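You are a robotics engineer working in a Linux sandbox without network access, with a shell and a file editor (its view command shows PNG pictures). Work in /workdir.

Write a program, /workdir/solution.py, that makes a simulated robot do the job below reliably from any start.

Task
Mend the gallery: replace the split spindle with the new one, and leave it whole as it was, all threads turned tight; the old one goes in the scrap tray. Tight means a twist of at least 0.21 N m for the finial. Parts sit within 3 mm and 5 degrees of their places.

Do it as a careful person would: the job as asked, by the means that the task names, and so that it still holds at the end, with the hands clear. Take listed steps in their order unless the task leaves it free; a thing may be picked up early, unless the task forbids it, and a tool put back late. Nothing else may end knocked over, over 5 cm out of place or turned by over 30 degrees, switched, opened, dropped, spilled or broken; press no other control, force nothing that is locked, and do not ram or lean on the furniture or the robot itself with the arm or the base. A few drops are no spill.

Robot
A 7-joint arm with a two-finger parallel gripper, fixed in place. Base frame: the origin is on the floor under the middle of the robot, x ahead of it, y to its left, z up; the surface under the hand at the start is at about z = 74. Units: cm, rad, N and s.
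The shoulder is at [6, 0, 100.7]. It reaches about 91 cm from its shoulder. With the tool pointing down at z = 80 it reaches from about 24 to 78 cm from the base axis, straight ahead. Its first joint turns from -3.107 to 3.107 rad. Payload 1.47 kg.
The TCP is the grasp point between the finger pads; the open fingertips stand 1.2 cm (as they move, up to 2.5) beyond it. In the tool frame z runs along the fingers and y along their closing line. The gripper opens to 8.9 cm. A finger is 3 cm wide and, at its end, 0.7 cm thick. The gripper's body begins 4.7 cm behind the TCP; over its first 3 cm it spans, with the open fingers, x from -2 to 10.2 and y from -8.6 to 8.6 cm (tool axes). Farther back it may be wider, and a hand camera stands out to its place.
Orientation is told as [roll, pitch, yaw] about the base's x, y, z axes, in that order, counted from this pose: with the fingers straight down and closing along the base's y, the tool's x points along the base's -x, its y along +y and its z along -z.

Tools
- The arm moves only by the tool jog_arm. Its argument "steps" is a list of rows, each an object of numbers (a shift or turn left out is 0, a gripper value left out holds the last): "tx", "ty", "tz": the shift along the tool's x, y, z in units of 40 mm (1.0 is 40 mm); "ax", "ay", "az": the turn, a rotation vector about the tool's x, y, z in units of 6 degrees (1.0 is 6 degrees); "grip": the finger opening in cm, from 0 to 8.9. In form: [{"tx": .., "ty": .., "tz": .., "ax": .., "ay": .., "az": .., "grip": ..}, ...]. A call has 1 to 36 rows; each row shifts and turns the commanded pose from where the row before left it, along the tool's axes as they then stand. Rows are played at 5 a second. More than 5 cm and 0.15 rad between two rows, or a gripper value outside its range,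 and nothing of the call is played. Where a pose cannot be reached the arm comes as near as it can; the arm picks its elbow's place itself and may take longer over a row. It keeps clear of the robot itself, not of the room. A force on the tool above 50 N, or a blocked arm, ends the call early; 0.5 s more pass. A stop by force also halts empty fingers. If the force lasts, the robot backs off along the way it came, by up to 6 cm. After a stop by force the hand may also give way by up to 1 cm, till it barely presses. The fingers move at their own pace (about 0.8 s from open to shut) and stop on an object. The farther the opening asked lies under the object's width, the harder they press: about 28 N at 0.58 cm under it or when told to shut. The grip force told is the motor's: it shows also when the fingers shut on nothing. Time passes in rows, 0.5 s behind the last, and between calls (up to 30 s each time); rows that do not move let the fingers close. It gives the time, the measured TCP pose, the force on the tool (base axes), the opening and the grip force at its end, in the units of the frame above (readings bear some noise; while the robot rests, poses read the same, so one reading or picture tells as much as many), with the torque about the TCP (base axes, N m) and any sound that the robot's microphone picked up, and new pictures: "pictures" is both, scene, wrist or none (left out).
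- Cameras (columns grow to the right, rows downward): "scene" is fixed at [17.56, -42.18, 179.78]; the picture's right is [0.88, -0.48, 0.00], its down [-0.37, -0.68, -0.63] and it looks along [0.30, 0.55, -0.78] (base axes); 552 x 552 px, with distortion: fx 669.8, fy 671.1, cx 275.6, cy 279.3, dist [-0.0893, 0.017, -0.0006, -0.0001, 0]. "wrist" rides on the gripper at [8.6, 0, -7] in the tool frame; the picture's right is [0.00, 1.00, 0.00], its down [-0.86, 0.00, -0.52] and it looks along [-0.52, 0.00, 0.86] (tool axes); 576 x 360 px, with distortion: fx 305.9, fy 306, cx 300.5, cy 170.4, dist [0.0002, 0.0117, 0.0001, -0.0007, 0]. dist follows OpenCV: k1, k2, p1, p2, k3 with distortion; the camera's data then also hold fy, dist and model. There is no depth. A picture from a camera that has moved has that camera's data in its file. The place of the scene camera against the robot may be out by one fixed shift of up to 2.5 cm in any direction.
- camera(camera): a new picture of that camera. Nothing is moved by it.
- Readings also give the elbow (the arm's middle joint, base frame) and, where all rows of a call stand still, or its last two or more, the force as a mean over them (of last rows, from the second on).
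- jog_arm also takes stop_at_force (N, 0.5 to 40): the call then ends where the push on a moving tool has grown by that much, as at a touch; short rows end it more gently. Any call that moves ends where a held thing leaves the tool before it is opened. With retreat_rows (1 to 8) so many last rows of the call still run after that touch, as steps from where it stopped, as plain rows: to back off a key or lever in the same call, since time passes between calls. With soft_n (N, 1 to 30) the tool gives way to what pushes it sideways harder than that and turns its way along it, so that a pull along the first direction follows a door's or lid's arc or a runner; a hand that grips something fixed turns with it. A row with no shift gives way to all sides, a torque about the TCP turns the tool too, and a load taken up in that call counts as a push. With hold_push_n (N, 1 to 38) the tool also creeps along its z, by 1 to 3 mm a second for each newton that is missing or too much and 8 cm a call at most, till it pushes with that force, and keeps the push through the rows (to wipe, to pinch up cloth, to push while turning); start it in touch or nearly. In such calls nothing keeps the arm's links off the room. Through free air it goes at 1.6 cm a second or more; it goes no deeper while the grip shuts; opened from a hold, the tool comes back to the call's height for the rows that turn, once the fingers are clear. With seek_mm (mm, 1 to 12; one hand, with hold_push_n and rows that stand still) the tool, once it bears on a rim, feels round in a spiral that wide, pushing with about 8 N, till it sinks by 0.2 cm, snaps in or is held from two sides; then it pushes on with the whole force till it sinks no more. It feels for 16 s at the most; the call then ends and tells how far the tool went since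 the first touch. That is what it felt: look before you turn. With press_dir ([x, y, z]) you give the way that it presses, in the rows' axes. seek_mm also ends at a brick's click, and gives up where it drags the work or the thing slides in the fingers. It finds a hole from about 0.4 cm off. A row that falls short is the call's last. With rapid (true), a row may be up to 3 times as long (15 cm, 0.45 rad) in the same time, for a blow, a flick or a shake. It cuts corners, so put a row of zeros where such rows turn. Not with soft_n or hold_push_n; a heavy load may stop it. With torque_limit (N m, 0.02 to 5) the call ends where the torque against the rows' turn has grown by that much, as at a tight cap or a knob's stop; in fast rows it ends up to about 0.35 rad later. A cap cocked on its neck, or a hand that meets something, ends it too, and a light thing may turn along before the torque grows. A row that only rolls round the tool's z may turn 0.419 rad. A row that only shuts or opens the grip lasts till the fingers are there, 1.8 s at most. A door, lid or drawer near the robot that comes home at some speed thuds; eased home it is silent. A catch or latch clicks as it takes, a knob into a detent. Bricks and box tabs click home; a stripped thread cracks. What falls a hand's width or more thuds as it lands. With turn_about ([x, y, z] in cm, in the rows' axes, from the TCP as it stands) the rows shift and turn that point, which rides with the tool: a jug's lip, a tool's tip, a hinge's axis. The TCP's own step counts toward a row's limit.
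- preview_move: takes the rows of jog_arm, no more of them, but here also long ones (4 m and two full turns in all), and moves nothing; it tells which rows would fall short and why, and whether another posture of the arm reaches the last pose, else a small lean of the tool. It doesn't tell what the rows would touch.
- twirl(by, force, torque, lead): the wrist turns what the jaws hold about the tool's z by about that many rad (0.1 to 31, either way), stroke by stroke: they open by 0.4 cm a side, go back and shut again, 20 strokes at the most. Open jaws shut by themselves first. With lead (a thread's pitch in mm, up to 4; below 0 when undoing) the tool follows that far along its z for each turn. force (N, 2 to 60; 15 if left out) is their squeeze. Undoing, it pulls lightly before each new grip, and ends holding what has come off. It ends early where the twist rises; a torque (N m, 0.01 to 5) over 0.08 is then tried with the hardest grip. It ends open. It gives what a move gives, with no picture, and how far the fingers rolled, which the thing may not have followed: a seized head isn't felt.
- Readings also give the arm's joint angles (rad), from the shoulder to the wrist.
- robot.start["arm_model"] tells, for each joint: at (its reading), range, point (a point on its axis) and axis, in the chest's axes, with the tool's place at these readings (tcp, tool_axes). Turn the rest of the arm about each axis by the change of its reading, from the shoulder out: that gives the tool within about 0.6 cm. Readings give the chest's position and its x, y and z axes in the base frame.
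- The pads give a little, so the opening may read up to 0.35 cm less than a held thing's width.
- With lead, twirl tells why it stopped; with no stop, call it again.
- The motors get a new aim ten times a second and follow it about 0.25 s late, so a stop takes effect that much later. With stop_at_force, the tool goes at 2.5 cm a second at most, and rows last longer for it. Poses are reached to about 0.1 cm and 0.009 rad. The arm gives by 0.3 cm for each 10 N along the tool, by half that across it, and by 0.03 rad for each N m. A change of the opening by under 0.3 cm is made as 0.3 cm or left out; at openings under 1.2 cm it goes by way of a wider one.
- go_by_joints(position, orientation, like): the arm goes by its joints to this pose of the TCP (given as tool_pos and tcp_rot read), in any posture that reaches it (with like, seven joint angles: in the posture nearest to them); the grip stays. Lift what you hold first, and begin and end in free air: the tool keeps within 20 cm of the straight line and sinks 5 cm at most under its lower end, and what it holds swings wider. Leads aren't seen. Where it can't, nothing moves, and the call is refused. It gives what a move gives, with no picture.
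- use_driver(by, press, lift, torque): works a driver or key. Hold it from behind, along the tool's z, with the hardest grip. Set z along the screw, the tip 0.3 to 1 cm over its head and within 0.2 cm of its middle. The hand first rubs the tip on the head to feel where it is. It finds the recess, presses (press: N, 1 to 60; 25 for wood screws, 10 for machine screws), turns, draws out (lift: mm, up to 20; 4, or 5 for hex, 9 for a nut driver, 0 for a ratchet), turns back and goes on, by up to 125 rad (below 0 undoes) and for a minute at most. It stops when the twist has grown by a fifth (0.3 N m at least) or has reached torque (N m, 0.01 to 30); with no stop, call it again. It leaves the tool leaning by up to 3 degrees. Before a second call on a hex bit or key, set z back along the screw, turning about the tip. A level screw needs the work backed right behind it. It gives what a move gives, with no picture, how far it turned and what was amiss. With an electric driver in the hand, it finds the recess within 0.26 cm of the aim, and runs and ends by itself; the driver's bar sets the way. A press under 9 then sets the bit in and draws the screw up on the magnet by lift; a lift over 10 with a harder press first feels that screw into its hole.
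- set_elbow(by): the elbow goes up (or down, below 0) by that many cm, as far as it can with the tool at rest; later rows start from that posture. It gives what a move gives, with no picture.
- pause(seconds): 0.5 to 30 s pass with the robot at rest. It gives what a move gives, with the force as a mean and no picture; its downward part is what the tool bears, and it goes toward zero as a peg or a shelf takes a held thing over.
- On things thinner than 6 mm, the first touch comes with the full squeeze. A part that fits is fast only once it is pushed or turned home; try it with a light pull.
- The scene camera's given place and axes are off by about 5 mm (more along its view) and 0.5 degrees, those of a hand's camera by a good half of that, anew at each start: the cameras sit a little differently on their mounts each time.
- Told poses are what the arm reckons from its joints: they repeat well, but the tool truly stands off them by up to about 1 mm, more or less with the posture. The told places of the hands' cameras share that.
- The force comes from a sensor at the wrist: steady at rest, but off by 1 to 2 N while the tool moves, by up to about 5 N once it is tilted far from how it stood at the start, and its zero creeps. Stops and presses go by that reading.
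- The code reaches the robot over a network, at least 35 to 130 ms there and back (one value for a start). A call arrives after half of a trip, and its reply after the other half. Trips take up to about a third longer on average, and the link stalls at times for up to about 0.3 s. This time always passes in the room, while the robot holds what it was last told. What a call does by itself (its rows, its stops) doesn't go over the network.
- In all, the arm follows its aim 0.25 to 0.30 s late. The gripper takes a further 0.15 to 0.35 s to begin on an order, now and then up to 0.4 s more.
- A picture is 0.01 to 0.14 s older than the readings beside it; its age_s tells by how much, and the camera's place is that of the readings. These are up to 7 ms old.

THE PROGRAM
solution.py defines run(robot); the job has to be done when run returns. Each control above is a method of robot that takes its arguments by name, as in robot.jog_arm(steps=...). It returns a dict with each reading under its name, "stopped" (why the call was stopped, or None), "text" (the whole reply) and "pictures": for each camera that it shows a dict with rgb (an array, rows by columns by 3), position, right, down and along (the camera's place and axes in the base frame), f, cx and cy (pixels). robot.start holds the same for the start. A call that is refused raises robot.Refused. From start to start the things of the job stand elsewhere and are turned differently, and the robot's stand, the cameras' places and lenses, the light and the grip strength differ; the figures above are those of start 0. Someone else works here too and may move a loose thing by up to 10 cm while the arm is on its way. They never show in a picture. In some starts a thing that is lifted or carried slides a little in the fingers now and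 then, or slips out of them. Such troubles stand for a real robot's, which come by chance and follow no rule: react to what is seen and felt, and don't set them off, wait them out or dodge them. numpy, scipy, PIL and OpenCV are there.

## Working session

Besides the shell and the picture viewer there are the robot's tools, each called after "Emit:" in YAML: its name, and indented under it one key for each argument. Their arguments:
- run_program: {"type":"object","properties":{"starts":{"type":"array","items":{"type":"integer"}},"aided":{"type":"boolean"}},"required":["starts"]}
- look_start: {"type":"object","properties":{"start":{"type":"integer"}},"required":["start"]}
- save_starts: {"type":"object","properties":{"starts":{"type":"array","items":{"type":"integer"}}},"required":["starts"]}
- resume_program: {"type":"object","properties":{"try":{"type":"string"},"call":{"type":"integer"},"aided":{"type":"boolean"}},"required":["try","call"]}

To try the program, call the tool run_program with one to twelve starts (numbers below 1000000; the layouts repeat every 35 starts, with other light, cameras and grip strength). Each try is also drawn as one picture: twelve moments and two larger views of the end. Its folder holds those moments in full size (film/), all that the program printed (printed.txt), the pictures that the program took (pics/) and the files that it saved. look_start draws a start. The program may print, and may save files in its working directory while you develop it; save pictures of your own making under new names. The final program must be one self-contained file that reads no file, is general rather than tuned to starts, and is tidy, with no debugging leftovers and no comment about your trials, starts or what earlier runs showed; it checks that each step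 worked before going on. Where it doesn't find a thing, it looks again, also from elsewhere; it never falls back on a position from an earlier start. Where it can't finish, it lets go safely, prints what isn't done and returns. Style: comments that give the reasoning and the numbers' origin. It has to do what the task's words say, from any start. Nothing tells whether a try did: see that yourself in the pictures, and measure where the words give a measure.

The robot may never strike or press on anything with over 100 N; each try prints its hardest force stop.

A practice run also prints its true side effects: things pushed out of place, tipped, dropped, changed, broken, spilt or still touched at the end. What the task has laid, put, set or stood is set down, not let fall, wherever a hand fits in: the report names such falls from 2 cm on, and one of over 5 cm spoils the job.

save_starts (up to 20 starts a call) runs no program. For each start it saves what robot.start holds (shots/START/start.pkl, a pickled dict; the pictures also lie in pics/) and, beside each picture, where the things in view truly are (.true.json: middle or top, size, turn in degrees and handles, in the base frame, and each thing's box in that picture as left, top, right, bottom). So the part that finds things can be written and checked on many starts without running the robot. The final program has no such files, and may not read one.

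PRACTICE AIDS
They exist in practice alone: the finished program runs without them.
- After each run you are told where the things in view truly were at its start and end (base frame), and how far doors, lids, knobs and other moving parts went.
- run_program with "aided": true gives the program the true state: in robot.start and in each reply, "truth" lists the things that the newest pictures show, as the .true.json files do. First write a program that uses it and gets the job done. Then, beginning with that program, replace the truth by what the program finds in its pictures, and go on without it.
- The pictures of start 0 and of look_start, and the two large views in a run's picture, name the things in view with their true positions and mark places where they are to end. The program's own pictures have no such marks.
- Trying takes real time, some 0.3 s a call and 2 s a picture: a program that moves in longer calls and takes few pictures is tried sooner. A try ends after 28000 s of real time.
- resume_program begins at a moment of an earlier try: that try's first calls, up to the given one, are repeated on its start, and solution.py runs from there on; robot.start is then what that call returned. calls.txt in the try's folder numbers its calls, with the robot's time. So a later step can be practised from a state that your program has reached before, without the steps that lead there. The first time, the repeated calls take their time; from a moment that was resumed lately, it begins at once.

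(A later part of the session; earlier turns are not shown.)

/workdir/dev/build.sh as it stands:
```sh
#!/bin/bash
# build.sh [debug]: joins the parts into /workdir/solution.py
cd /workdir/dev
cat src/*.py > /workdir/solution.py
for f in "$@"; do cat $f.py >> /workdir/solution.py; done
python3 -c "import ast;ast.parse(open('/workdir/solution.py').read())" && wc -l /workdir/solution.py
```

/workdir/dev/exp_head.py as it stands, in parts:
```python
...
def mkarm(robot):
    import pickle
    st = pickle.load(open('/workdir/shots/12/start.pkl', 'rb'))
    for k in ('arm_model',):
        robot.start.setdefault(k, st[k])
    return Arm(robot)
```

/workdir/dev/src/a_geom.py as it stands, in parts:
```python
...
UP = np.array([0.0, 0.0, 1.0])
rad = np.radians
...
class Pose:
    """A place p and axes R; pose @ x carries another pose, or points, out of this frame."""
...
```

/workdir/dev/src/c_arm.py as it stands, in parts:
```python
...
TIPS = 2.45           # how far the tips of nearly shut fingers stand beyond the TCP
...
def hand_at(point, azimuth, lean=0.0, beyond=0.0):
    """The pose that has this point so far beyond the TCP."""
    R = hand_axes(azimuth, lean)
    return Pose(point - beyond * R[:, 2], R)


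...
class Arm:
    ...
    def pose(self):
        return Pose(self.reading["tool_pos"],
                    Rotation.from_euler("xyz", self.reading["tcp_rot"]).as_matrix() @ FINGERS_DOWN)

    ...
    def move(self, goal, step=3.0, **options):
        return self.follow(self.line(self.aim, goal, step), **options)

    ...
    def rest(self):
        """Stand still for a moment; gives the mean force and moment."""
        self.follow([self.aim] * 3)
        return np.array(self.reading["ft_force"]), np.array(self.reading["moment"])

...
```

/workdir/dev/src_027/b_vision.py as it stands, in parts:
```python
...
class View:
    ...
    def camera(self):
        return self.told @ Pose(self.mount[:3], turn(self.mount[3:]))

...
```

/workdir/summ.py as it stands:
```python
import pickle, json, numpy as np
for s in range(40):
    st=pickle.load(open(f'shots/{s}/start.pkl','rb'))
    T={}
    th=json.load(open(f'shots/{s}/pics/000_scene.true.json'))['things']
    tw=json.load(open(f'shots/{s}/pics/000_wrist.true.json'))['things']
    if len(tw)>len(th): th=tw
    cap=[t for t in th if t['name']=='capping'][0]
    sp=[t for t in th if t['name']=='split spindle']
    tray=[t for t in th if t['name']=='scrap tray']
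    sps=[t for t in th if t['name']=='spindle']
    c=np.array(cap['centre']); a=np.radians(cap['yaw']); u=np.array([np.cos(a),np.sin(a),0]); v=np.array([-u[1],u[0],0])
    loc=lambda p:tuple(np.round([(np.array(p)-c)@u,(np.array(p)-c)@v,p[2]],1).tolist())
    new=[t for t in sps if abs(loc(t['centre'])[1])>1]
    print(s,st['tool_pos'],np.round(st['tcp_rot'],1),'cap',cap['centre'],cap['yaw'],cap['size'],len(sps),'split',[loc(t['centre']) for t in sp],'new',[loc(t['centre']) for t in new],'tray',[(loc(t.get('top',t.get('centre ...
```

Emit:
run_program:
  starts: [40,41,42,43,44,45,47,49,101020,102003,109012,110009]
  aided: true

```text
start 40: the program ran to its end; ended at 1013 s after 489 calls; force stops 0; side effects: none; picture: runs/032_start40/film.png
truly, at the start (base frame, cm): spindle middle [58.0, 46.0, 78.5], turned -90.0 degrees; spindle middle [58.0, 41.0, 78.5], turned -90.0 degrees; spindle middle [58.0, 36.0, 78.5], turned -90.0 degrees; spindle middle [60.5, 61.8, 78.7], turned -100.0 degrees; spindle middle [58.0, 26.0, 78.5], turned -90.0 degrees; top rail middle [58.0, 36.0, 82.0], turned -90.0 degrees; capping middle [58.0, 36.0, 83.2], turned -90.0 degrees; finial middle [58.0, 51.0, 85.7], turned -90.0 degrees; finial middle [58.0, 21.0, 85.7], turned -90.0 degrees; split spindle middle [58.0, 31.0, 78.5], turned -90.0 degrees; scrap tray top [62.0, 6.0, 74.4], turned -90.0 degrees
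truly, at the end (base frame, cm): spindle middle [58.0, 46.0, 78.5], turned -90.0 degrees; spindle middle [58.0, 41.0, 78.5], turned -90.0 degrees; spindle middle [58.0, 36.0, 78.5], turned -90.0 degrees; spindle middle [58.0, 31.0, 78.5], turned -151.0 degrees; spindle middle [58.0, 26.0, 78.5], turned -90.0 degrees; top rail middle [58.1, 35.9, 82.0], turned -90.0 degrees; capping middle [58.0, 36.0, 83.2], turned -90.0 degrees; finial middle [58.0, 51.0, 85.7], turned 8.0 degrees; finial middle [58.0, 21.0, 85.7], turned 24.0 degrees; split spindle middle [60.4, 5.9, 75.3], turned -90.0 degrees; scrap tray top [62.1, 6.0, 74.4], turned -90.0 degrees; spindle block middle [60.5, 61.9, 75.2], turned -95.0 degrees; scrap tray middle [62.1, 6.0, 75.7], turned -90.0 degrees

start 41: the program ran to its end; ended at 805 s after 426 calls; force stops 0; side effects: none; picture: runs/032_start41/film.png
truly, at the start (base frame, cm): spindle middle [53.0, 46.0, 78.5], turned -90.0 degrees; spindle middle [53.0, 41.0, 78.5], turned -90.0 degrees; spindle middle [53.0, 36.0, 78.5], turned -90.0 degrees; spindle middle [62.6, 56.3, 78.7], turned -75.0 degrees; spindle middle [53.0, 26.0, 78.5], turned -90.0 degrees; capping middle [53.0, 36.0, 83.2], turned -90.0 degrees; finial middle [53.0, 51.0, 85.7], turned -90.0 degrees; finial middle [53.0, 21.0, 85.7], turned -90.0 degrees; split spindle middle [53.0, 31.0, 78.5], turned -90.0 degrees; scrap tray top [57.0, 6.0, 74.4], turned -90.0 degrees; scrap tray middle [57.0, 6.0, 75.7], turned -90.0 degrees
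truly, at the end (base frame, cm): spindle middle [53.0, 46.0, 78.5], turned -89.0 degrees; spindle middle [53.0, 41.0, 78.5], turned -90.0 degrees; spindle middle [53.0, 36.0, 78.5], turned -93.0 degrees; spindle middle [53.0, 31.0, 78.5], turned -119.0 degrees; spindle middle [53.0, 26.0, 78.5], turned -93.0 degrees; capping middle [53.0, 36.0, 83.2], turned -90.0 degrees; finial middle [53.0, 51.0, 85.7], turned 23.0 degrees; finial middle [53.0, 21.0, 85.7], turned 28.0 degrees; split spindle middle [55.4, 6.1, 75.3], turned -90.0 degrees; scrap tray top [57.1, 6.0, 74.4], turned -90.0 degrees; spindle block middle [62.6, 56.3, 75.2], turned -70.0 degrees; scrap tray middle [57.1, 6.0, 75.7], turned -90.0 degrees; leaflet middle [82.5, 26.0, 87.3], turned -100.0 degrees

start 42: the program ran to its end; ended at 985 s after 505 calls; force stops 0; side effects: none; picture: runs/032_start42/film.png
truly, at the start (base frame, cm): spindle middle [73.5, -1.4, 78.5], turned -135.0 degrees; spindle middle [70.0, -4.9, 78.5], turned -135.0 degrees; spindle middle [66.5, -8.5, 78.5], turned -135.0 degrees; spindle middle [86.0, 15.0, 78.7], turned -105.0 degrees; spindle middle [59.4, -15.5, 78.5], turned -135.0 degrees; capping middle [66.5, -8.5, 83.2], turned -135.0 degrees; finial middle [77.1, 2.1, 85.7], turned -135.0 degrees; finial middle [55.9, -19.1, 85.7], turned -135.0 degrees; split spindle middle [62.9, -12.0, 78.5], turned -135.0 degrees; scrap tray top [48.1, -32.5, 74.4], turned -135.0 degrees; scrap tray middle [48.1, -32.5, 75.7], turned -135.0 degrees
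truly, at the end (base frame, cm): spindle middle [73.5, -1.4, 78.5], turned -135.0 degrees; spindle middle [70.0, -4.9, 78.5], turned -135.0 degrees; spindle middle [66.5, -8.5, 78.5], turned -135.0 degrees; spindle middle [63.0, -12.0, 78.5], turned -160.0 degrees; spindle middle [59.4, -15.6, 78.5], turned -135.0 degrees; capping middle [66.5, -8.5, 83.2], turned -135.0 degrees; finial middle [77.1, 2.1, 85.7], turned -33.0 degrees; finial middle [55.9, -19.1, 85.7], turned -18.0 degrees; split spindle middle [47.2, -31.7, 75.3], turned -135.0 degrees; scrap tray top [48.1, -32.5, 74.4], turned -135.0 degrees; spindle block middle [86.0, 15.0, 75.2], turned -100.0 degrees; scrap tray middle [48.1, -32.5, 75.7], turned -135.0 degrees

start 43: the program ran to its end; ended at 791 s after 405 calls; force stops 0; side effects: none; picture: runs/032_start43/film.png
truly, at the start (base frame, cm): spindle middle [58.0, 41.0, 78.5], turned -90.0 degrees; spindle middle [58.0, 36.0, 78.5], turned -90.0 degrees; spindle middle [58.0, 31.0, 78.5], turned -90.0 degrees; spindle middle [53.8, 58.3, 78.7], turned -71.0 degrees; spindle middle [58.0, 21.0, 78.5], turned -90.0 degrees; top rail middle [58.0, 31.0, 82.0], turned -90.0 degrees; capping middle [58.0, 31.0, 83.2], turned -90.0 degrees; finial middle [58.0, 46.0, 85.7], turned -90.0 degrees; finial middle [58.0, 16.0, 85.7], turned -90.0 degrees; split spindle middle [58.0, 26.0, 78.5], turned -90.0 degrees; scrap tray top [62.0, 1.0, 74.4], turned -90.0 degrees
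truly, at the end (base frame, cm): spindle middle [58.0, 41.0, 78.5], turned -90.0 degrees; spindle middle [58.0, 36.0, 78.5], turned -90.0 degrees; spindle middle [58.0, 31.0, 78.5], turned -90.0 degrees; spindle middle [58.0, 26.0, 78.5], turned -122.0 degrees; spindle middle [58.0, 21.0, 78.5], turned -90.0 degrees; capping middle [57.9, 31.0, 83.2], turned -90.0 degrees; finial middle [58.0, 46.0, 85.7], turned 29.0 degrees; finial middle [58.0, 16.0, 85.7], turned 34.0 degrees; split spindle middle [59.9, 0.9, 75.3], turned -90.0 degrees; scrap tray top [62.0, 1.0, 74.4], turned -90.0 degrees; spindle block middle [53.8, 58.3, 75.2], turned -66.0 degrees; scrap tray middle [62.0, 1.0, 75.7], turned -90.0 degrees

start 44: the program ran to its end; ended at 801 s after 458 calls; force stops 0; side effects: none; picture: runs/032_start44/film.png
truly, at the start (base frame, cm): spindle middle [58.0, 41.0, 78.5], turned -90.0 degrees; spindle middle [58.0, 36.0, 78.5], turned -90.0 degrees; spindle middle [58.0, 31.0, 78.5], turned -90.0 degrees; spindle middle [69.1, 51.5, 78.7], turned -96.0 degrees; spindle middle [58.0, 21.0, 78.5], turned -90.0 degrees; top rail middle [58.0, 31.0, 82.0], turned -90.0 degrees; capping middle [58.0, 31.0, 83.2], turned -90.0 degrees; finial middle [58.0, 46.0, 85.7], turned -90.0 degrees; finial middle [58.0, 16.0, 85.7], turned -90.0 degrees; split spindle middle [58.0, 26.0, 78.5], turned -90.0 degrees; scrap tray top [62.0, 1.0, 74.4], turned -90.0 degrees; scrap tray middle [62.0, 1.0, 75.7], turned -90.0 degrees
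truly, at the end (base frame, cm): spindle middle [58.0, 41.0, 78.5], turned -90.0 degrees; spindle middle [58.0, 36.0, 78.5], turned -90.0 degrees; spindle middle [58.0, 31.0, 78.5], turned -90.0 degrees; spindle middle [58.0, 26.0, 78.5], turned -135.0 degrees; spindle middle [58.0, 21.0, 78.5], turned -90.0 degrees; top rail middle [58.1, 31.0, 82.0], turned -90.0 degrees; capping middle [58.1, 31.0, 83.2], turned -90.0 degrees; finial middle [58.0, 46.0, 85.7], turned 9.0 degrees; finial middle [58.0, 16.0, 85.7], turned 19.0 degrees; split spindle middle [60.4, 0.9, 75.3], turned -90.0 degrees; scrap tray top [62.1, 1.0, 74.4], turned -90.0 degrees; spindle block middle [69.1, 51.5, 75.2], turned -91.0 degrees; scrap tray middle [62.1, 1.0, 75.7], turned -90.0 degrees; leaflet middle [84.5, 38.2, 87.3], turned -92.0 degrees

start 45: the program ran to its end; ended at 804 s after 439 calls; force stops 0; side effects: none; picture: runs/032_start45/film.png
truly, at the start (base frame, cm): spindle middle [59.4, -15.5, 78.5], turned -135.0 degrees; spindle middle [55.9, -19.1, 78.5], turned -135.0 degrees; spindle middle [52.3, -22.6, 78.5], turned -135.0 degrees; spindle middle [63.5, 3.9, 78.7], turned -170.0 degrees; spindle middle [45.3, -29.7, 78.5], turned -135.0 degrees; top rail middle [52.3, -22.6, 82.0], turned -135.0 degrees; capping middle [52.3, -22.6, 83.2], turned -135.0 degrees; finial middle [62.9, -12.0, 85.7], turned -135.0 degrees; finial middle [41.7, -33.2, 85.7], turned -135.0 degrees; split spindle middle [48.8, -26.2, 78.5], turned -135.0 degrees; scrap tray top [34.0, -46.7, 74.4], turned -135.0 degrees; leaflet middle [77.9, -37.6, 87.3], turned -144.0 degrees; spindle block middle [63.5, 3.9, 75.2], turned -165.0 degrees; scrap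 tray middle [34.0, -46.7, 75.7], turned -135.0 degrees
truly, at the end (base frame, cm): spindle middle [59.4, -15.5, 78.5], turned -135.0 degrees; spindle middle [55.9, -19.1, 78.5], turned -135.0 degrees; spindle middle [52.3, -22.6, 78.5], turned -135.0 degrees; spindle middle [48.8, -26.1, 78.5], turned 140.0 degrees; spindle middle [45.3, -29.7, 78.5], turned -135.0 degrees; top rail middle [52.3, -22.6, 82.0], turned -135.0 degrees; capping middle [52.4, -22.5, 83.2], turned -135.0 degrees; finial middle [62.9, -12.0, 85.7], turned -18.0 degrees; finial middle [41.7, -33.2, 85.7], turned -14.0 degrees; split spindle middle [32.8, -45.5, 75.3], turned -135.0 degrees; scrap tray top [34.0, -46.7, 74.4], turned -135.0 degrees; spindle block middle [63.5, 3.9, 75.2], turned -165.0 degrees; scrap tray middle [34.0, -46.7, 75.7], turned -135.0 degrees; leaflet middle [77.9, -37.6, 87.3], turned -144.0 degrees

start 47: the program ran to its end; ended at 787 s after 435 calls; force stops 0; side effects: none; picture: runs/032_start47/film.png
truly, at the start (base frame, cm): spindle middle [63.0, 31.0, 78.5], turned -90.0 degrees; spindle middle [63.0, 26.0, 78.5], turned -90.0 degrees; spindle middle [63.0, 21.0, 78.5], turned -90.0 degrees; spindle middle [61.7, 52.1, 78.7], turned -96.0 degrees; spindle middle [63.0, 11.0, 78.5], turned -90.0 degrees; top rail middle [63.0, 21.0, 82.0], turned -90.0 degrees; capping middle [63.0, 21.0, 83.2], turned -90.0 degrees; finial middle [63.0, 36.0, 85.7], turned -90.0 degrees; finial middle [63.0, 6.0, 85.7], turned -90.0 degrees; split spindle middle [63.0, 16.0, 78.5], turned -90.0 degrees; scrap tray top [67.0, -9.0, 74.4], turned -90.0 degrees
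truly, at the end (base frame, cm): spindle middle [63.0, 31.0, 78.5], turned -90.0 degrees; spindle middle [63.0, 26.0, 78.5], turned -90.0 degrees; spindle middle [63.0, 21.0, 78.5], turned -90.0 degrees; spindle middle [63.0, 16.0, 78.5], turned -135.0 degrees; spindle middle [63.0, 11.0, 78.5], turned -90.0 degrees; top rail middle [63.1, 20.9, 82.0], turned -90.0 degrees; capping middle [63.0, 21.0, 83.2], turned -90.0 degrees; finial middle [63.0, 36.0, 85.7], turned 36.0 degrees; finial middle [63.0, 6.0, 85.7], turned 36.0 degrees; split spindle middle [65.7, -9.1, 75.3], turned -90.0 degrees; scrap tray top [67.0, -9.0, 74.4], turned -90.0 degrees; spindle block middle [61.7, 52.1, 75.2], turned -91.0 degrees; scrap tray middle [67.0, -9.0, 75.7], turned -90.0 degrees

start 49: the program ran to its end; ended at 1073 s after 539 calls; force stops 0; side effects: none; picture: runs/032_start49/film.png
truly, at the start (base frame, cm): spindle middle [58.0, 46.0, 78.5], turned -90.0 degrees; spindle middle [58.0, 41.0, 78.5], turned -90.0 degrees; spindle middle [58.0, 36.0, 78.5], turned -90.0 degrees; spindle middle [50.3, 56.2, 78.7], turned -68.0 degrees; spindle middle [58.0, 26.0, 78.5], turned -90.0 degrees; top rail middle [58.0, 36.0, 82.0], turned -90.0 degrees; capping middle [58.0, 36.0, 83.2], turned -90.0 degrees; finial middle [58.0, 51.0, 85.7], turned -90.0 degrees; finial middle [58.0, 21.0, 85.7], turned -90.0 degrees; split spindle middle [58.0, 31.0, 78.5], turned -90.0 degrees; scrap tray top [62.0, 6.0, 74.4], turned -90.0 degrees; scrap tray middle [62.0, 6.0, 75.7], turned -90.0 degrees
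truly, at the end (base frame, cm): spindle middle [58.0, 46.0, 78.5], turned -90.0 degrees; spindle middle [58.0, 41.0, 78.5], turned -90.0 degrees; spindle middle [58.0, 36.0, 78.5], turned -90.0 degrees; spindle middle [58.0, 31.0, 78.5], turned -119.0 degrees; spindle middle [58.0, 26.0, 78.5], turned -90.0 degrees; capping middle [57.9, 35.9, 83.2], turned -90.0 degrees; finial middle [58.0, 51.0, 85.7], turned 7.0 degrees; finial middle [58.0, 21.0, 85.7], turned 24.0 degrees; split spindle middle [60.3, 6.7, 75.3], turned -94.0 degrees; scrap tray top [62.1, 6.0, 74.4], turned -90.0 degrees; spindle block middle [50.3, 56.3, 75.2], turned -63.0 degrees; scrap tray middle [62.1, 6.0, 75.7], turned -90.0 degrees
TEXT 250 530.000 ['stopped in row 4: the held thing left the tool; the commanded pose is now the measured one']
Mishap: the top rail has slipped out of the fingers.
Mishap: the top rail lay too close to something.

start 101020: the program ran to its end; ended at 850 s after 485 calls; force stops 0; side effects: none; picture: runs/032_start101020/film.png
truly, at the start (base frame, cm): spindle middle [59.4, -15.5, 78.5], turned -135.0 degrees; spindle middle [55.9, -19.1, 78.5], turned -135.0 degrees; spindle middle [52.3, -22.6, 78.5], turned -135.0 degrees; spindle middle [63.5, 3.9, 78.7], turned -170.0 degrees; spindle middle [45.3, -29.7, 78.5], turned -135.0 degrees; top rail middle [52.3, -22.6, 82.0], turned -135.0 degrees; capping middle [52.3, -22.6, 83.2], turned -135.0 degrees; finial middle [62.9, -12.0, 85.7], turned -135.0 degrees; finial middle [41.7, -33.2, 85.7], turned -135.0 degrees; split spindle middle [48.8, -26.2, 78.5], turned -135.0 degrees; scrap tray top [34.0, -46.7, 74.4], turned -135.0 degrees; spindle block middle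 [63.5, 3.9, 75.2], turned -165.0 degrees
truly, at the end (base frame, cm): spindle middle [59.4, -15.6, 78.5], turned -135.0 degrees; spindle middle [55.9, -19.1, 78.5], turned -135.0 degrees; spindle middle [52.3, -22.6, 78.5], turned -135.0 degrees; spindle middle [48.8, -26.2, 78.5], turned 139.0 degrees; capping middle [52.3, -22.5, 83.2], turned -135.0 degrees; finial middle [62.9, -12.0, 85.7], turned -12.0 degrees; finial middle [41.7, -33.2, 85.7], turned 173.0 degrees; split spindle middle [33.0, -45.7, 75.3], turned -135.0 degrees; scrap tray top [34.0, -46.7, 74.4], turned -135.0 degrees; spindle block middle [63.5, 3.9, 75.2], turned -165.0 degrees; scrap tray middle [34.0, -46.7, 75.7], turned -135.0 degrees; leaflet middle [77.9, -37.6, 87.3], turned -144.0 degrees
TEXT 64 138.100 ['heard: thud']
DROP finial [ 34.26 -34.18  90.85]
Mishap: the finial has slipped out of the fingers.

start 102003: the program ran to its end; ended at 1234 s after 635 calls; force stops 0; side effects: split spindle was dropped, not set down; picture: runs/032_start102003/film.png
truly, at the start (base frame, cm): spindle middle [58.0, 46.0, 78.5], turned -90.0 degrees; spindle middle [58.0, 41.0, 78.5], turned -90.0 degrees; spindle middle [58.0, 36.0, 78.5], turned -90.0 degrees; spindle middle [46.8, 50.7, 78.7], turned -111.0 degrees; spindle middle [58.0, 26.0, 78.5], turned -90.0 degrees; top rail middle [58.0, 36.0, 82.0], turned -90.0 degrees; capping middle [58.0, 36.0, 83.2], turned -90.0 degrees; finial middle [58.0, 51.0, 85.7], turned -90.0 degrees; finial middle [58.0, 21.0, 85.7], turned -90.0 degrees; split spindle middle [58.0, 31.0, 78.5], turned -90.0 degrees; scrap tray top [62.0, 6.0, 74.4], turned -90.0 degrees
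truly, at the end (base frame, cm): spindle middle [58.0, 46.0, 78.5], turned -90.0 degrees; spindle middle [58.0, 41.0, 78.5], turned -90.0 degrees; spindle middle [58.0, 36.0, 78.5], turned -90.0 degrees; spindle middle [58.0, 31.0, 78.5], turned -162.0 degrees; spindle middle [58.0, 26.0, 78.5], turned -90.0 degrees; top rail middle [57.9, 36.0, 82.0], turned -90.0 degrees; capping middle [58.0, 36.1, 83.2], turned -90.0 degrees; finial middle [58.0, 51.0, 85.7], turned 3.0 degrees; finial middle [58.0, 21.0, 85.7], turned 25.0 degrees; split spindle middle [69.6, 21.4, 74.9], turned -88.0 degrees; scrap tray top [62.0, 6.0, 74.4], turned -90.0 degrees; spindle block middle [46.8, 50.7, 75.2], turned -106.0 degrees; scrap tray middle [62.0, 6.0, 75.7], turned -90.0 degrees
DROP split spindle [58.62 21.05 89.72]
Mishap: the split spindle has slipped out of the fingers.
Mishap: the hand cannot get at the split spindle.
Mishap: the hand cannot get at the split spindle.
Mishap: the hand cannot get at the split spindle.
Mishap: the hand cannot get at the split spindle.
Mishap: the hand cannot get at the split spindle.
Mishap: the hand cannot get at the split spindle.
Not done, as the hand cannot get at the split spindle: put the split spindle in the scrap tray.

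start 109012: the program ran to its end; ended at 653 s after 356 calls; force stops 0; side effects: none; picture: runs/032_start109012/film.png
truly, at the start (base frame, cm): spindle middle [73.5, -1.4, 78.5], turned -135.0 degrees; spindle middle [70.0, -4.9, 78.5], turned -135.0 degrees; spindle middle [66.5, -8.5, 78.5], turned -135.0 degrees; spindle middle [71.0, 11.1, 78.7], turned -150.0 degrees; spindle middle [59.4, -15.5, 78.5], turned -135.0 degrees; top rail middle [66.5, -8.5, 82.0], turned -135.0 degrees; capping middle [66.5, -8.5, 83.2], turned -135.0 degrees; finial middle [77.1, 2.1, 85.7], turned -135.0 degrees; finial middle [55.9, -19.1, 85.7], turned -135.0 degrees; split spindle middle [62.9, -12.0, 78.5], turned -135.0 degrees; scrap tray top [48.1, -32.5, 74.4], turned -135.0 degrees
truly, at the end (base frame, cm): spindle middle [73.5, -1.4, 78.5], turned -135.0 degrees; spindle middle [70.0, -4.9, 78.5], turned -135.0 degrees; spindle middle [66.5, -8.5, 78.5], turned -135.0 degrees; spindle middle [54.1, 0.1, 74.9], turned 140.0 degrees; spindle middle [59.4, -15.5, 78.5], turned -135.0 degrees; top rail middle [55.3, -5.6, 74.6], turned -135.0 degrees; capping middle [49.6, -0.1, 74.6], turned -135.0 degrees; finial middle [31.9, -15.1, 75.9], turned -51.0 degrees; finial middle [38.3, -21.2, 75.9], turned -161.0 degrees; split spindle middle [46.9, -31.2, 75.3], turned -135.0 degrees; scrap tray top [48.2, -32.5, 74.4], turned -135.0 degrees; spindle block middle [71.0, 11.1, 75.2], turned -145.0 degrees
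DROP new spindle [65.47 -4.01 87.43]
Mishap: the new spindle has slipped out of the fingers.
Mishap: the hand cannot get at the new spindle.
Mishap: the hand cannot get at the new spindle.
Mishap: the hand cannot get at the new spindle.
Mishap: the hand cannot get at the new spindle.
Mishap: the hand cannot get at the new spindle.
Mishap: the hand cannot get at the new spindle.
Not done, as the hand cannot get at the new spindle: fit the new spindle; put on the top rail; put on the capping; screw on the first finial; screw on the second finial; see the gallery whole.

start 110009: the program ran to its end; ended at 547 s after 316 calls; force stops 0; side effects: none; picture: runs/032_start110009/film.png
truly, at the start (base frame, cm): spindle middle [53.0, 36.0, 78.5], turned -90.0 degrees; spindle middle [53.0, 31.0, 78.5], turned -90.0 degrees; spindle middle [53.0, 26.0, 78.5], turned -90.0 degrees; spindle middle [46.8, 54.2, 78.7], turned -55.0 degrees; spindle middle [53.0, 16.0, 78.5], turned -90.0 degrees; top rail middle [53.0, 26.0, 82.0], turned -90.0 degrees; capping middle [53.0, 26.0, 83.2], turned -90.0 degrees; finial middle [53.0, 41.0, 85.7], turned -90.0 degrees; finial middle [53.0, 11.0, 85.7], turned -90.0 degrees; split spindle middle [53.0, 21.0, 78.5], turned -90.0 degrees; scrap tray top [57.0, -4.0, 74.4], turned -90.0 degrees; scrap tray middle [57.0, -4.0, 75.7], turned -90.0 degrees
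truly, at the end (base frame, cm): spindle middle [53.0, 36.0, 78.5], turned -90.0 degrees; spindle middle [53.0, 31.0, 78.5], turned -90.0 degrees; spindle middle [53.0, 26.0, 78.5], turned -90.0 degrees; spindle middle [53.0, 21.0, 78.5], turned -107.0 degrees; spindle middle [53.0, 16.0, 78.5], turned -90.0 degrees; top rail middle [47.5, 23.0, 74.6], turned -90.0 degrees; capping middle [35.0, 20.0, 74.6], turned -90.0 degrees; finial middle [41.0, 43.0, 75.9], turned -91.0 degrees; finial middle [42.0, -3.0, 75.9], turned -119.0 degrees; split spindle middle [55.4, -4.1, 75.3], turned -90.0 degrees; scrap tray top [57.0, -4.0, 74.4], turned -90.0 degrees; scrap tray middle [57.0, -4.0, 75.7], turned -90.0 degrees
TEXT 137 288.200 ['heard: thud']
DROP top rail [47.49 23.03 90.41]
Mishap: the top rail has slipped out of the fingers.
Mishap: the hand cannot get at the top rail.
Mishap: the hand cannot get at the top rail.
Mishap: the hand cannot get at the top rail.
Mishap: the hand cannot get at the top rail.
Mishap: the hand cannot get at the top rail.
Mishap: the hand cannot get at the top rail.
Mishap: the hand cannot get at the top rail.
Not done, as the hand cannot get at the top rail: put on the top rail; put on the capping; screw on the first finial; screw on the second finial; see the gallery whole.
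```

```bash
cd /workdir/dev; python3 summ.py 032 | grep -v "hand cannot" | cut -c1-210 | head -24; grep -E "MISHAP" ../runs/032_start110009/log.txt | head -3 | cut -c1-100; grep -E "SPOT top|DRAG" ../runs/032_start49/log.txt | cut -c1-110; cat > exp2.py <<'E'
def run(robot):
    arm = mkarm(robot)
    def tr():
        r = robot.camera(camera='wrist')
        return [(t['centre'], t['yaw'], t['tilt']) for t in r['truth'] if t['name'] == 'top rail']
    print(tr()); c = np.array([47.5, 23.0, 75.2])
    for gap, lean, force in ((6, 0, 3), (6, 0, 8), (6, 20, 4), (0, 20, 8)):
        hand = hand_at(c, 0.0, rad(lean), beyond=TIPS if gap == 0 else 2.0)
        arm.move(hand_at(np.r_[arm.pose.p[:2], 92], 0.0, rad(lean)), grip=gap); arm.move(Pose(np.r_[hand.p[:2], 92], hand.R)); arm.move(hand + 2.5 * UP)
        arm.move(hand + -1.5 * UP, step=0.2, stop_at_force=force); f0 = arm.rest()[0]; z = arm.pose.p.copy()
        arm.move(arm.aim + (-0.6, 0, 0), step=0.15); f1 = arm.rest()[0]
        arm.move(arm.aim + (-0.6, 0, 0), step=0.15); f2 = arm.rest()[0]
        arm.move(arm.aim + 3 * UP); t = tr(); print(gap, lean, force, z, f0, f1, f2, t)
        c[:2] = t[0][0][:2]
E
./build.sh exp_head exp2
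```

```text
start40 U U fit:s0.02 0.01 put:s0.10 -0.12 put:s0.08 -0.08 scr:s0.12 T0.28@0.00/35>24 scr:s0.07 T0.34@-0.00/23>8
start41 U U U U fit:s0.01 0.01 put:s0.09 -0.09 put:s0.09 -0.10 scr:s0.11 seek(-0.1,0.1,-0.6) T0.31@-0.02/31>28 scr:s0.10 T0.33@0.01/37>23
start42 U 
    [HAND remove/lift #146 finial -0.00 -0.05 -0.09 tilt 3/0] U fit:s-0.02 0.00 put:s0.08 -0.09 put:s0.07 -0.13 scr:s0.09 seek(-0.0,0.1,-0.6) T0.28@-0.01/-12>-18 scr:s0.11 T0.30@-0.00/-24>-33
start43 U U fit:s0.02 0.00 put:s0.11 -0.11 put:s0.12 -0.11 scr:s0.09 T0.40@-0.02/47>34 scr:s0.07 T0.31@-0.04/39>29
start44 U U fit:s-0.04 0.02 U put:s0.07 -0.10 put:s0.09 -0.12 scr:s0.10 seek(-0.1,-0.0,-0.7) T0.28@-0.03/19>19 scr:s0.11 seek(-0.0,0.1,-0.6) T0.26@-0.04/14>9
start45 U 
    [HAND remove/park #63 finial -0.03 0.01 -0.52 tilt 0/0] U fit:s-0.02 0.01 put:s0.09 -0.10 put:s0.09 -0.10 scr:s0.12 seek(0.0,-0.0,-0.5) T0.29@-0.02/-13>-14 scr:s0.10 seek(0.2,-0.0,-0.7) T0.33@-0.04/-17>-18
start47 U fit:s-0.03 -0.01 put:s0.08 -0.11 put:s0.08 -0.13 scr:s-0.18 T0.30@-0.01/37>36 scr:s-0.47 seek(0.1,0.1,-0.7) T0.29@-0.02/38>36
start49 U U 
    [HAND scrap/lift #196 split -0.12 0.09 0.11 tilt 57/60] U fit:s-0.03 -0.01 
    TEXT 250 530.000 ['stopped in row 4: the held thing left the tool; the commanded pose is now the measured one'] 
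    MISHAP 250 530.000 the top rail has slipped out of the fingers [47.03 30.05 86.78] 
    DRAG [48.91 15.28 82.38] 
    MISHAP 270 556.000 the top rail lay too close to something [48.91 15.28 82.38] put:s0.12 -0.13 put:s0.10 -0.09 scr:s0.15 T0.34@-0.01/29>24 scr:s0.12 T0.40@-0.02/14>7
start101020 U 
    TEXT 64 138.100 ['heard: thud'] 
    [HAND remove/park #64 finial 0.02 0.01 14.23 tilt 0/0] 
    DROP finial [ 34.26 -34.18  90.85] 
    MISHAP 65 139.300 the finial has slipped out of the fingers [ 34.26 -34.18  90.85] U U fit:s-0.03 0.00 put:s0.10 -0.10 put:s0.11 -0.11 scr:s0.09 seek(0.1,0.0,-0.7) T0.28@0.02/179>173 scr:s0.15 seek(0.1,0.1,
start102003 U U U 
    [HAND scrap/lift #203 split 7.60 -0.31 13.77 tilt 91/24] 
    DROP split spindle [58.62 21.05 89.72] 
    MISHAP 204 475.300 the split spindle has slipped out of the fingers [58.62 21.05 89.72] 
MISHAP 138 289.700 the top rail has slipped out of the fingers [47.49 23.03 90.41]
MISHAP 199 390.500 the hand cannot get at the top rail [43.94 23.01 90.17]
MISHAP 202 393.100 the hand cannot get at the top rail [43.94 23.01 90.17]
SPOT top rail [47.04 30.08 74.65] err [0.04 0.08 0.05] yaw -90.000 (-90.0, 0) agree 1.000
SPOT top rail [46.98 30.13 74.65] err [-0.02  0.13  0.05] yaw -89.900 (-90.0, 0) agree 1.000
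SPOT top rail [50.64 30.02 74.65] err None yaw 89.600 None agree 1.000
SPOT top rail [50.61 30.03 74.65] err None yaw 89.600 None agree 1.000
SPOT top rail [50.57 30.06 74.65] err None yaw 89.700 None agree 1.000
DRAG [48.91 15.28 82.38]
SPOT top rail [49.03 30.03 74.65] err [0.03 0.03 0.05] yaw 89.700 (-90.0, 180) agree 1.000
SPOT top rail [49.03 30.04 74.65] err [0.03 0.04 0.05] yaw 89.700 (-90.0, 180) agree 1.000
SPOT top rail [49.01 30.11 74.65] err [0.01 0.11 0.05] yaw 89.800 (-90.0, 180) agree 1.000
1396 /workdir/solution.py
```

```bash
cd /workdir/dev; ls -la . src; cat build.sh; wc -l src/*; cat exp_head.py exp2.py
```

```text
.:
total 136
drwxr-xr-x 5 agent agent  4096 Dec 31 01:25 .
drwxr-xr-x 7 agent agent  4096 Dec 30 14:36 ..
-rw-r--r-- 1 agent agent 11450 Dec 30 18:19 aided.py
-rwxr-xr-x 1 agent agent   285 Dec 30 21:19 build.sh
-rw-r--r-- 1 agent agent  1648 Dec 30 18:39 col.py
-rw-r--r-- 1 agent agent  8464 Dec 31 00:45 debug.py
-rw-r--r-- 1 agent agent  3316 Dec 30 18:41 dims.py
-rw-r--r-- 1 agent agent  3662 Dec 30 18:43 dims2.py
-rw-r--r-- 1 agent agent   852 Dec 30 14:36 e1.py
-rw-r--r-- 1 agent agent   364 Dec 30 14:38 e2.py
-rw-r--r-- 1 agent agent  2499 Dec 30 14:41 e3.py
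-rw-r--r-- 1 agent agent  1569 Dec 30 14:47 e4.py
-rw-r--r-- 1 agent agent  1534 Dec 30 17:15 e5.py
-rw-r--r-- 1 agent agent  1374 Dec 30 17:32 e6.py
-rw-r--r-- 1 agent agent   611 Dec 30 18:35 e7.py
-rw-r--r-- 1 agent agent  1418 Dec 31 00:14 exp1.py
-rw-r--r-- 1 agent agent   917 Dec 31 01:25 exp2.py
-rw-r--r-- 1 agent agent   463 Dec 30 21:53 exp_head.py
-rw-r--r-- 1 agent agent  1053 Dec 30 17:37 grip_ov.py
-rw-r--r-- 1 agent agent   666 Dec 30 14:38 mont.py
-rw-r--r-- 1 agent agent  1032 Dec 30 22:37 off.py
drwxr-xr-x 2 agent agent  4096 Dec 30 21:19 src
drwxr-xr-x 2 agent agent  4096 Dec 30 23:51 src_022
drwxr-xr-x 2 agent agent  4096 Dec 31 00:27 src_027
-rw-r--r-- 1 agent agent  1666 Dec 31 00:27 summ.py
-rw-r--r-- 1 agent agent   924 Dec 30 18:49 t_coarse.py
-rw-r--r-- 1 agent agent  1615 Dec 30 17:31 topdown.py
-rw-r--r-- 1 agent agent  3396 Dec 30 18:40 vis.py
-rw-r--r-- 1 agent agent   775 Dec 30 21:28 vm.py
-rw-r--r-- 1 agent agent  2609 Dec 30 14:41 xlib.py

src:
total 88
drwxr-xr-x 2 agent agent  4096 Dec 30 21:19 .
drwxr-xr-x 5 agent agent  4096 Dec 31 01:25 ..
-rw-r--r-- 1 agent agent  6091 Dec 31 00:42 a_geom.py
-rw-r--r-- 1 agent agent 10447 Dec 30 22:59 b_vision.py
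-rw-r--r-- 1 agent agent  8228 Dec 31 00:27 c_arm.py
-rw-r--r-- 1 agent agent  5901 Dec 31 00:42 d_bench.py
-rw-r--r-- 1 agent agent 14324 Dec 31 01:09 e_hand.py
-rw-r--r-- 1 agent agent 23614 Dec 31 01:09 f_job.py
#!/bin/bash
# build.sh [debug]: joins the parts into /workdir/solution.py
cd /workdir/dev
cat src/*.py > /workdir/solution.py
for f in "$@"; do cat $f.py >> /workdir/solution.py; done
python3 -c "import ast;ast.parse(open('/workdir/solution.py').read())" && wc -l /workdir/solution.py
  160 src/a_geom.py
  190 src/b_vision.py
  177 src/c_arm.py
  108 src/d_bench.py
  288 src/e_hand.py
  448 src/f_job.py
 1371 total
np.set_printoptions(precision=2, suppress=True, linewidth=200)
def yaw_of(robot, arm):
    r = robot.camera(camera='wrist')
    t = min([t for t in r['truth'] if t['name'] == 'finial'], key=lambda t: distance(t['centre'], arm.pose.p))
    return t['yaw'], t['centre'][2]
def mkarm(robot):
    import pickle
    st = pickle.load(open('/workdir/shots/12/start.pkl', 'rb'))
    for k in ('arm_model',):
        robot.start.setdefault(k, st[k])
    return Arm(robot)
def run(robot):
    arm = mkarm(robot)
    def tr():
        r = robot.camera(camera='wrist')
        return [(t['centre'], t['yaw'], t['tilt']) for t in r['truth'] if t['name'] == 'top rail']
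    print(tr()); c = np.array([47.5, 23.0, 75.2])
    for gap, lean, force in ((6, 0, 3), (6, 0, 8), (6, 20, 4), (0, 20, 8)):
        hand = hand_at(c, 0.0, rad(lean), beyond=TIPS if gap == 0 else 2.0)
        arm.move(hand_at(np.r_[arm.pose.p[:2], 92], 0.0, rad(lean)), grip=gap); arm.move(Pose(np.r_[hand.p[:2], 92], hand.R)); arm.move(hand + 2.5 * UP)
        arm.move(hand + -1.5 * UP, step=0.2, stop_at_force=force); f0 = arm.rest()[0]; z = arm.pose.p.copy()
        arm.move(arm.aim + (-0.6, 0, 0), step=0.15); f1 = arm.rest()[0]
        arm.move(arm.aim + (-0.6, 0, 0), step=0.15); f2 = arm.rest()[0]
        arm.move(arm.aim + 3 * UP); t = tr(); print(gap, lean, force, z, f0, f1, f2, t)
        c[:2] = t[0][0][:2]
```

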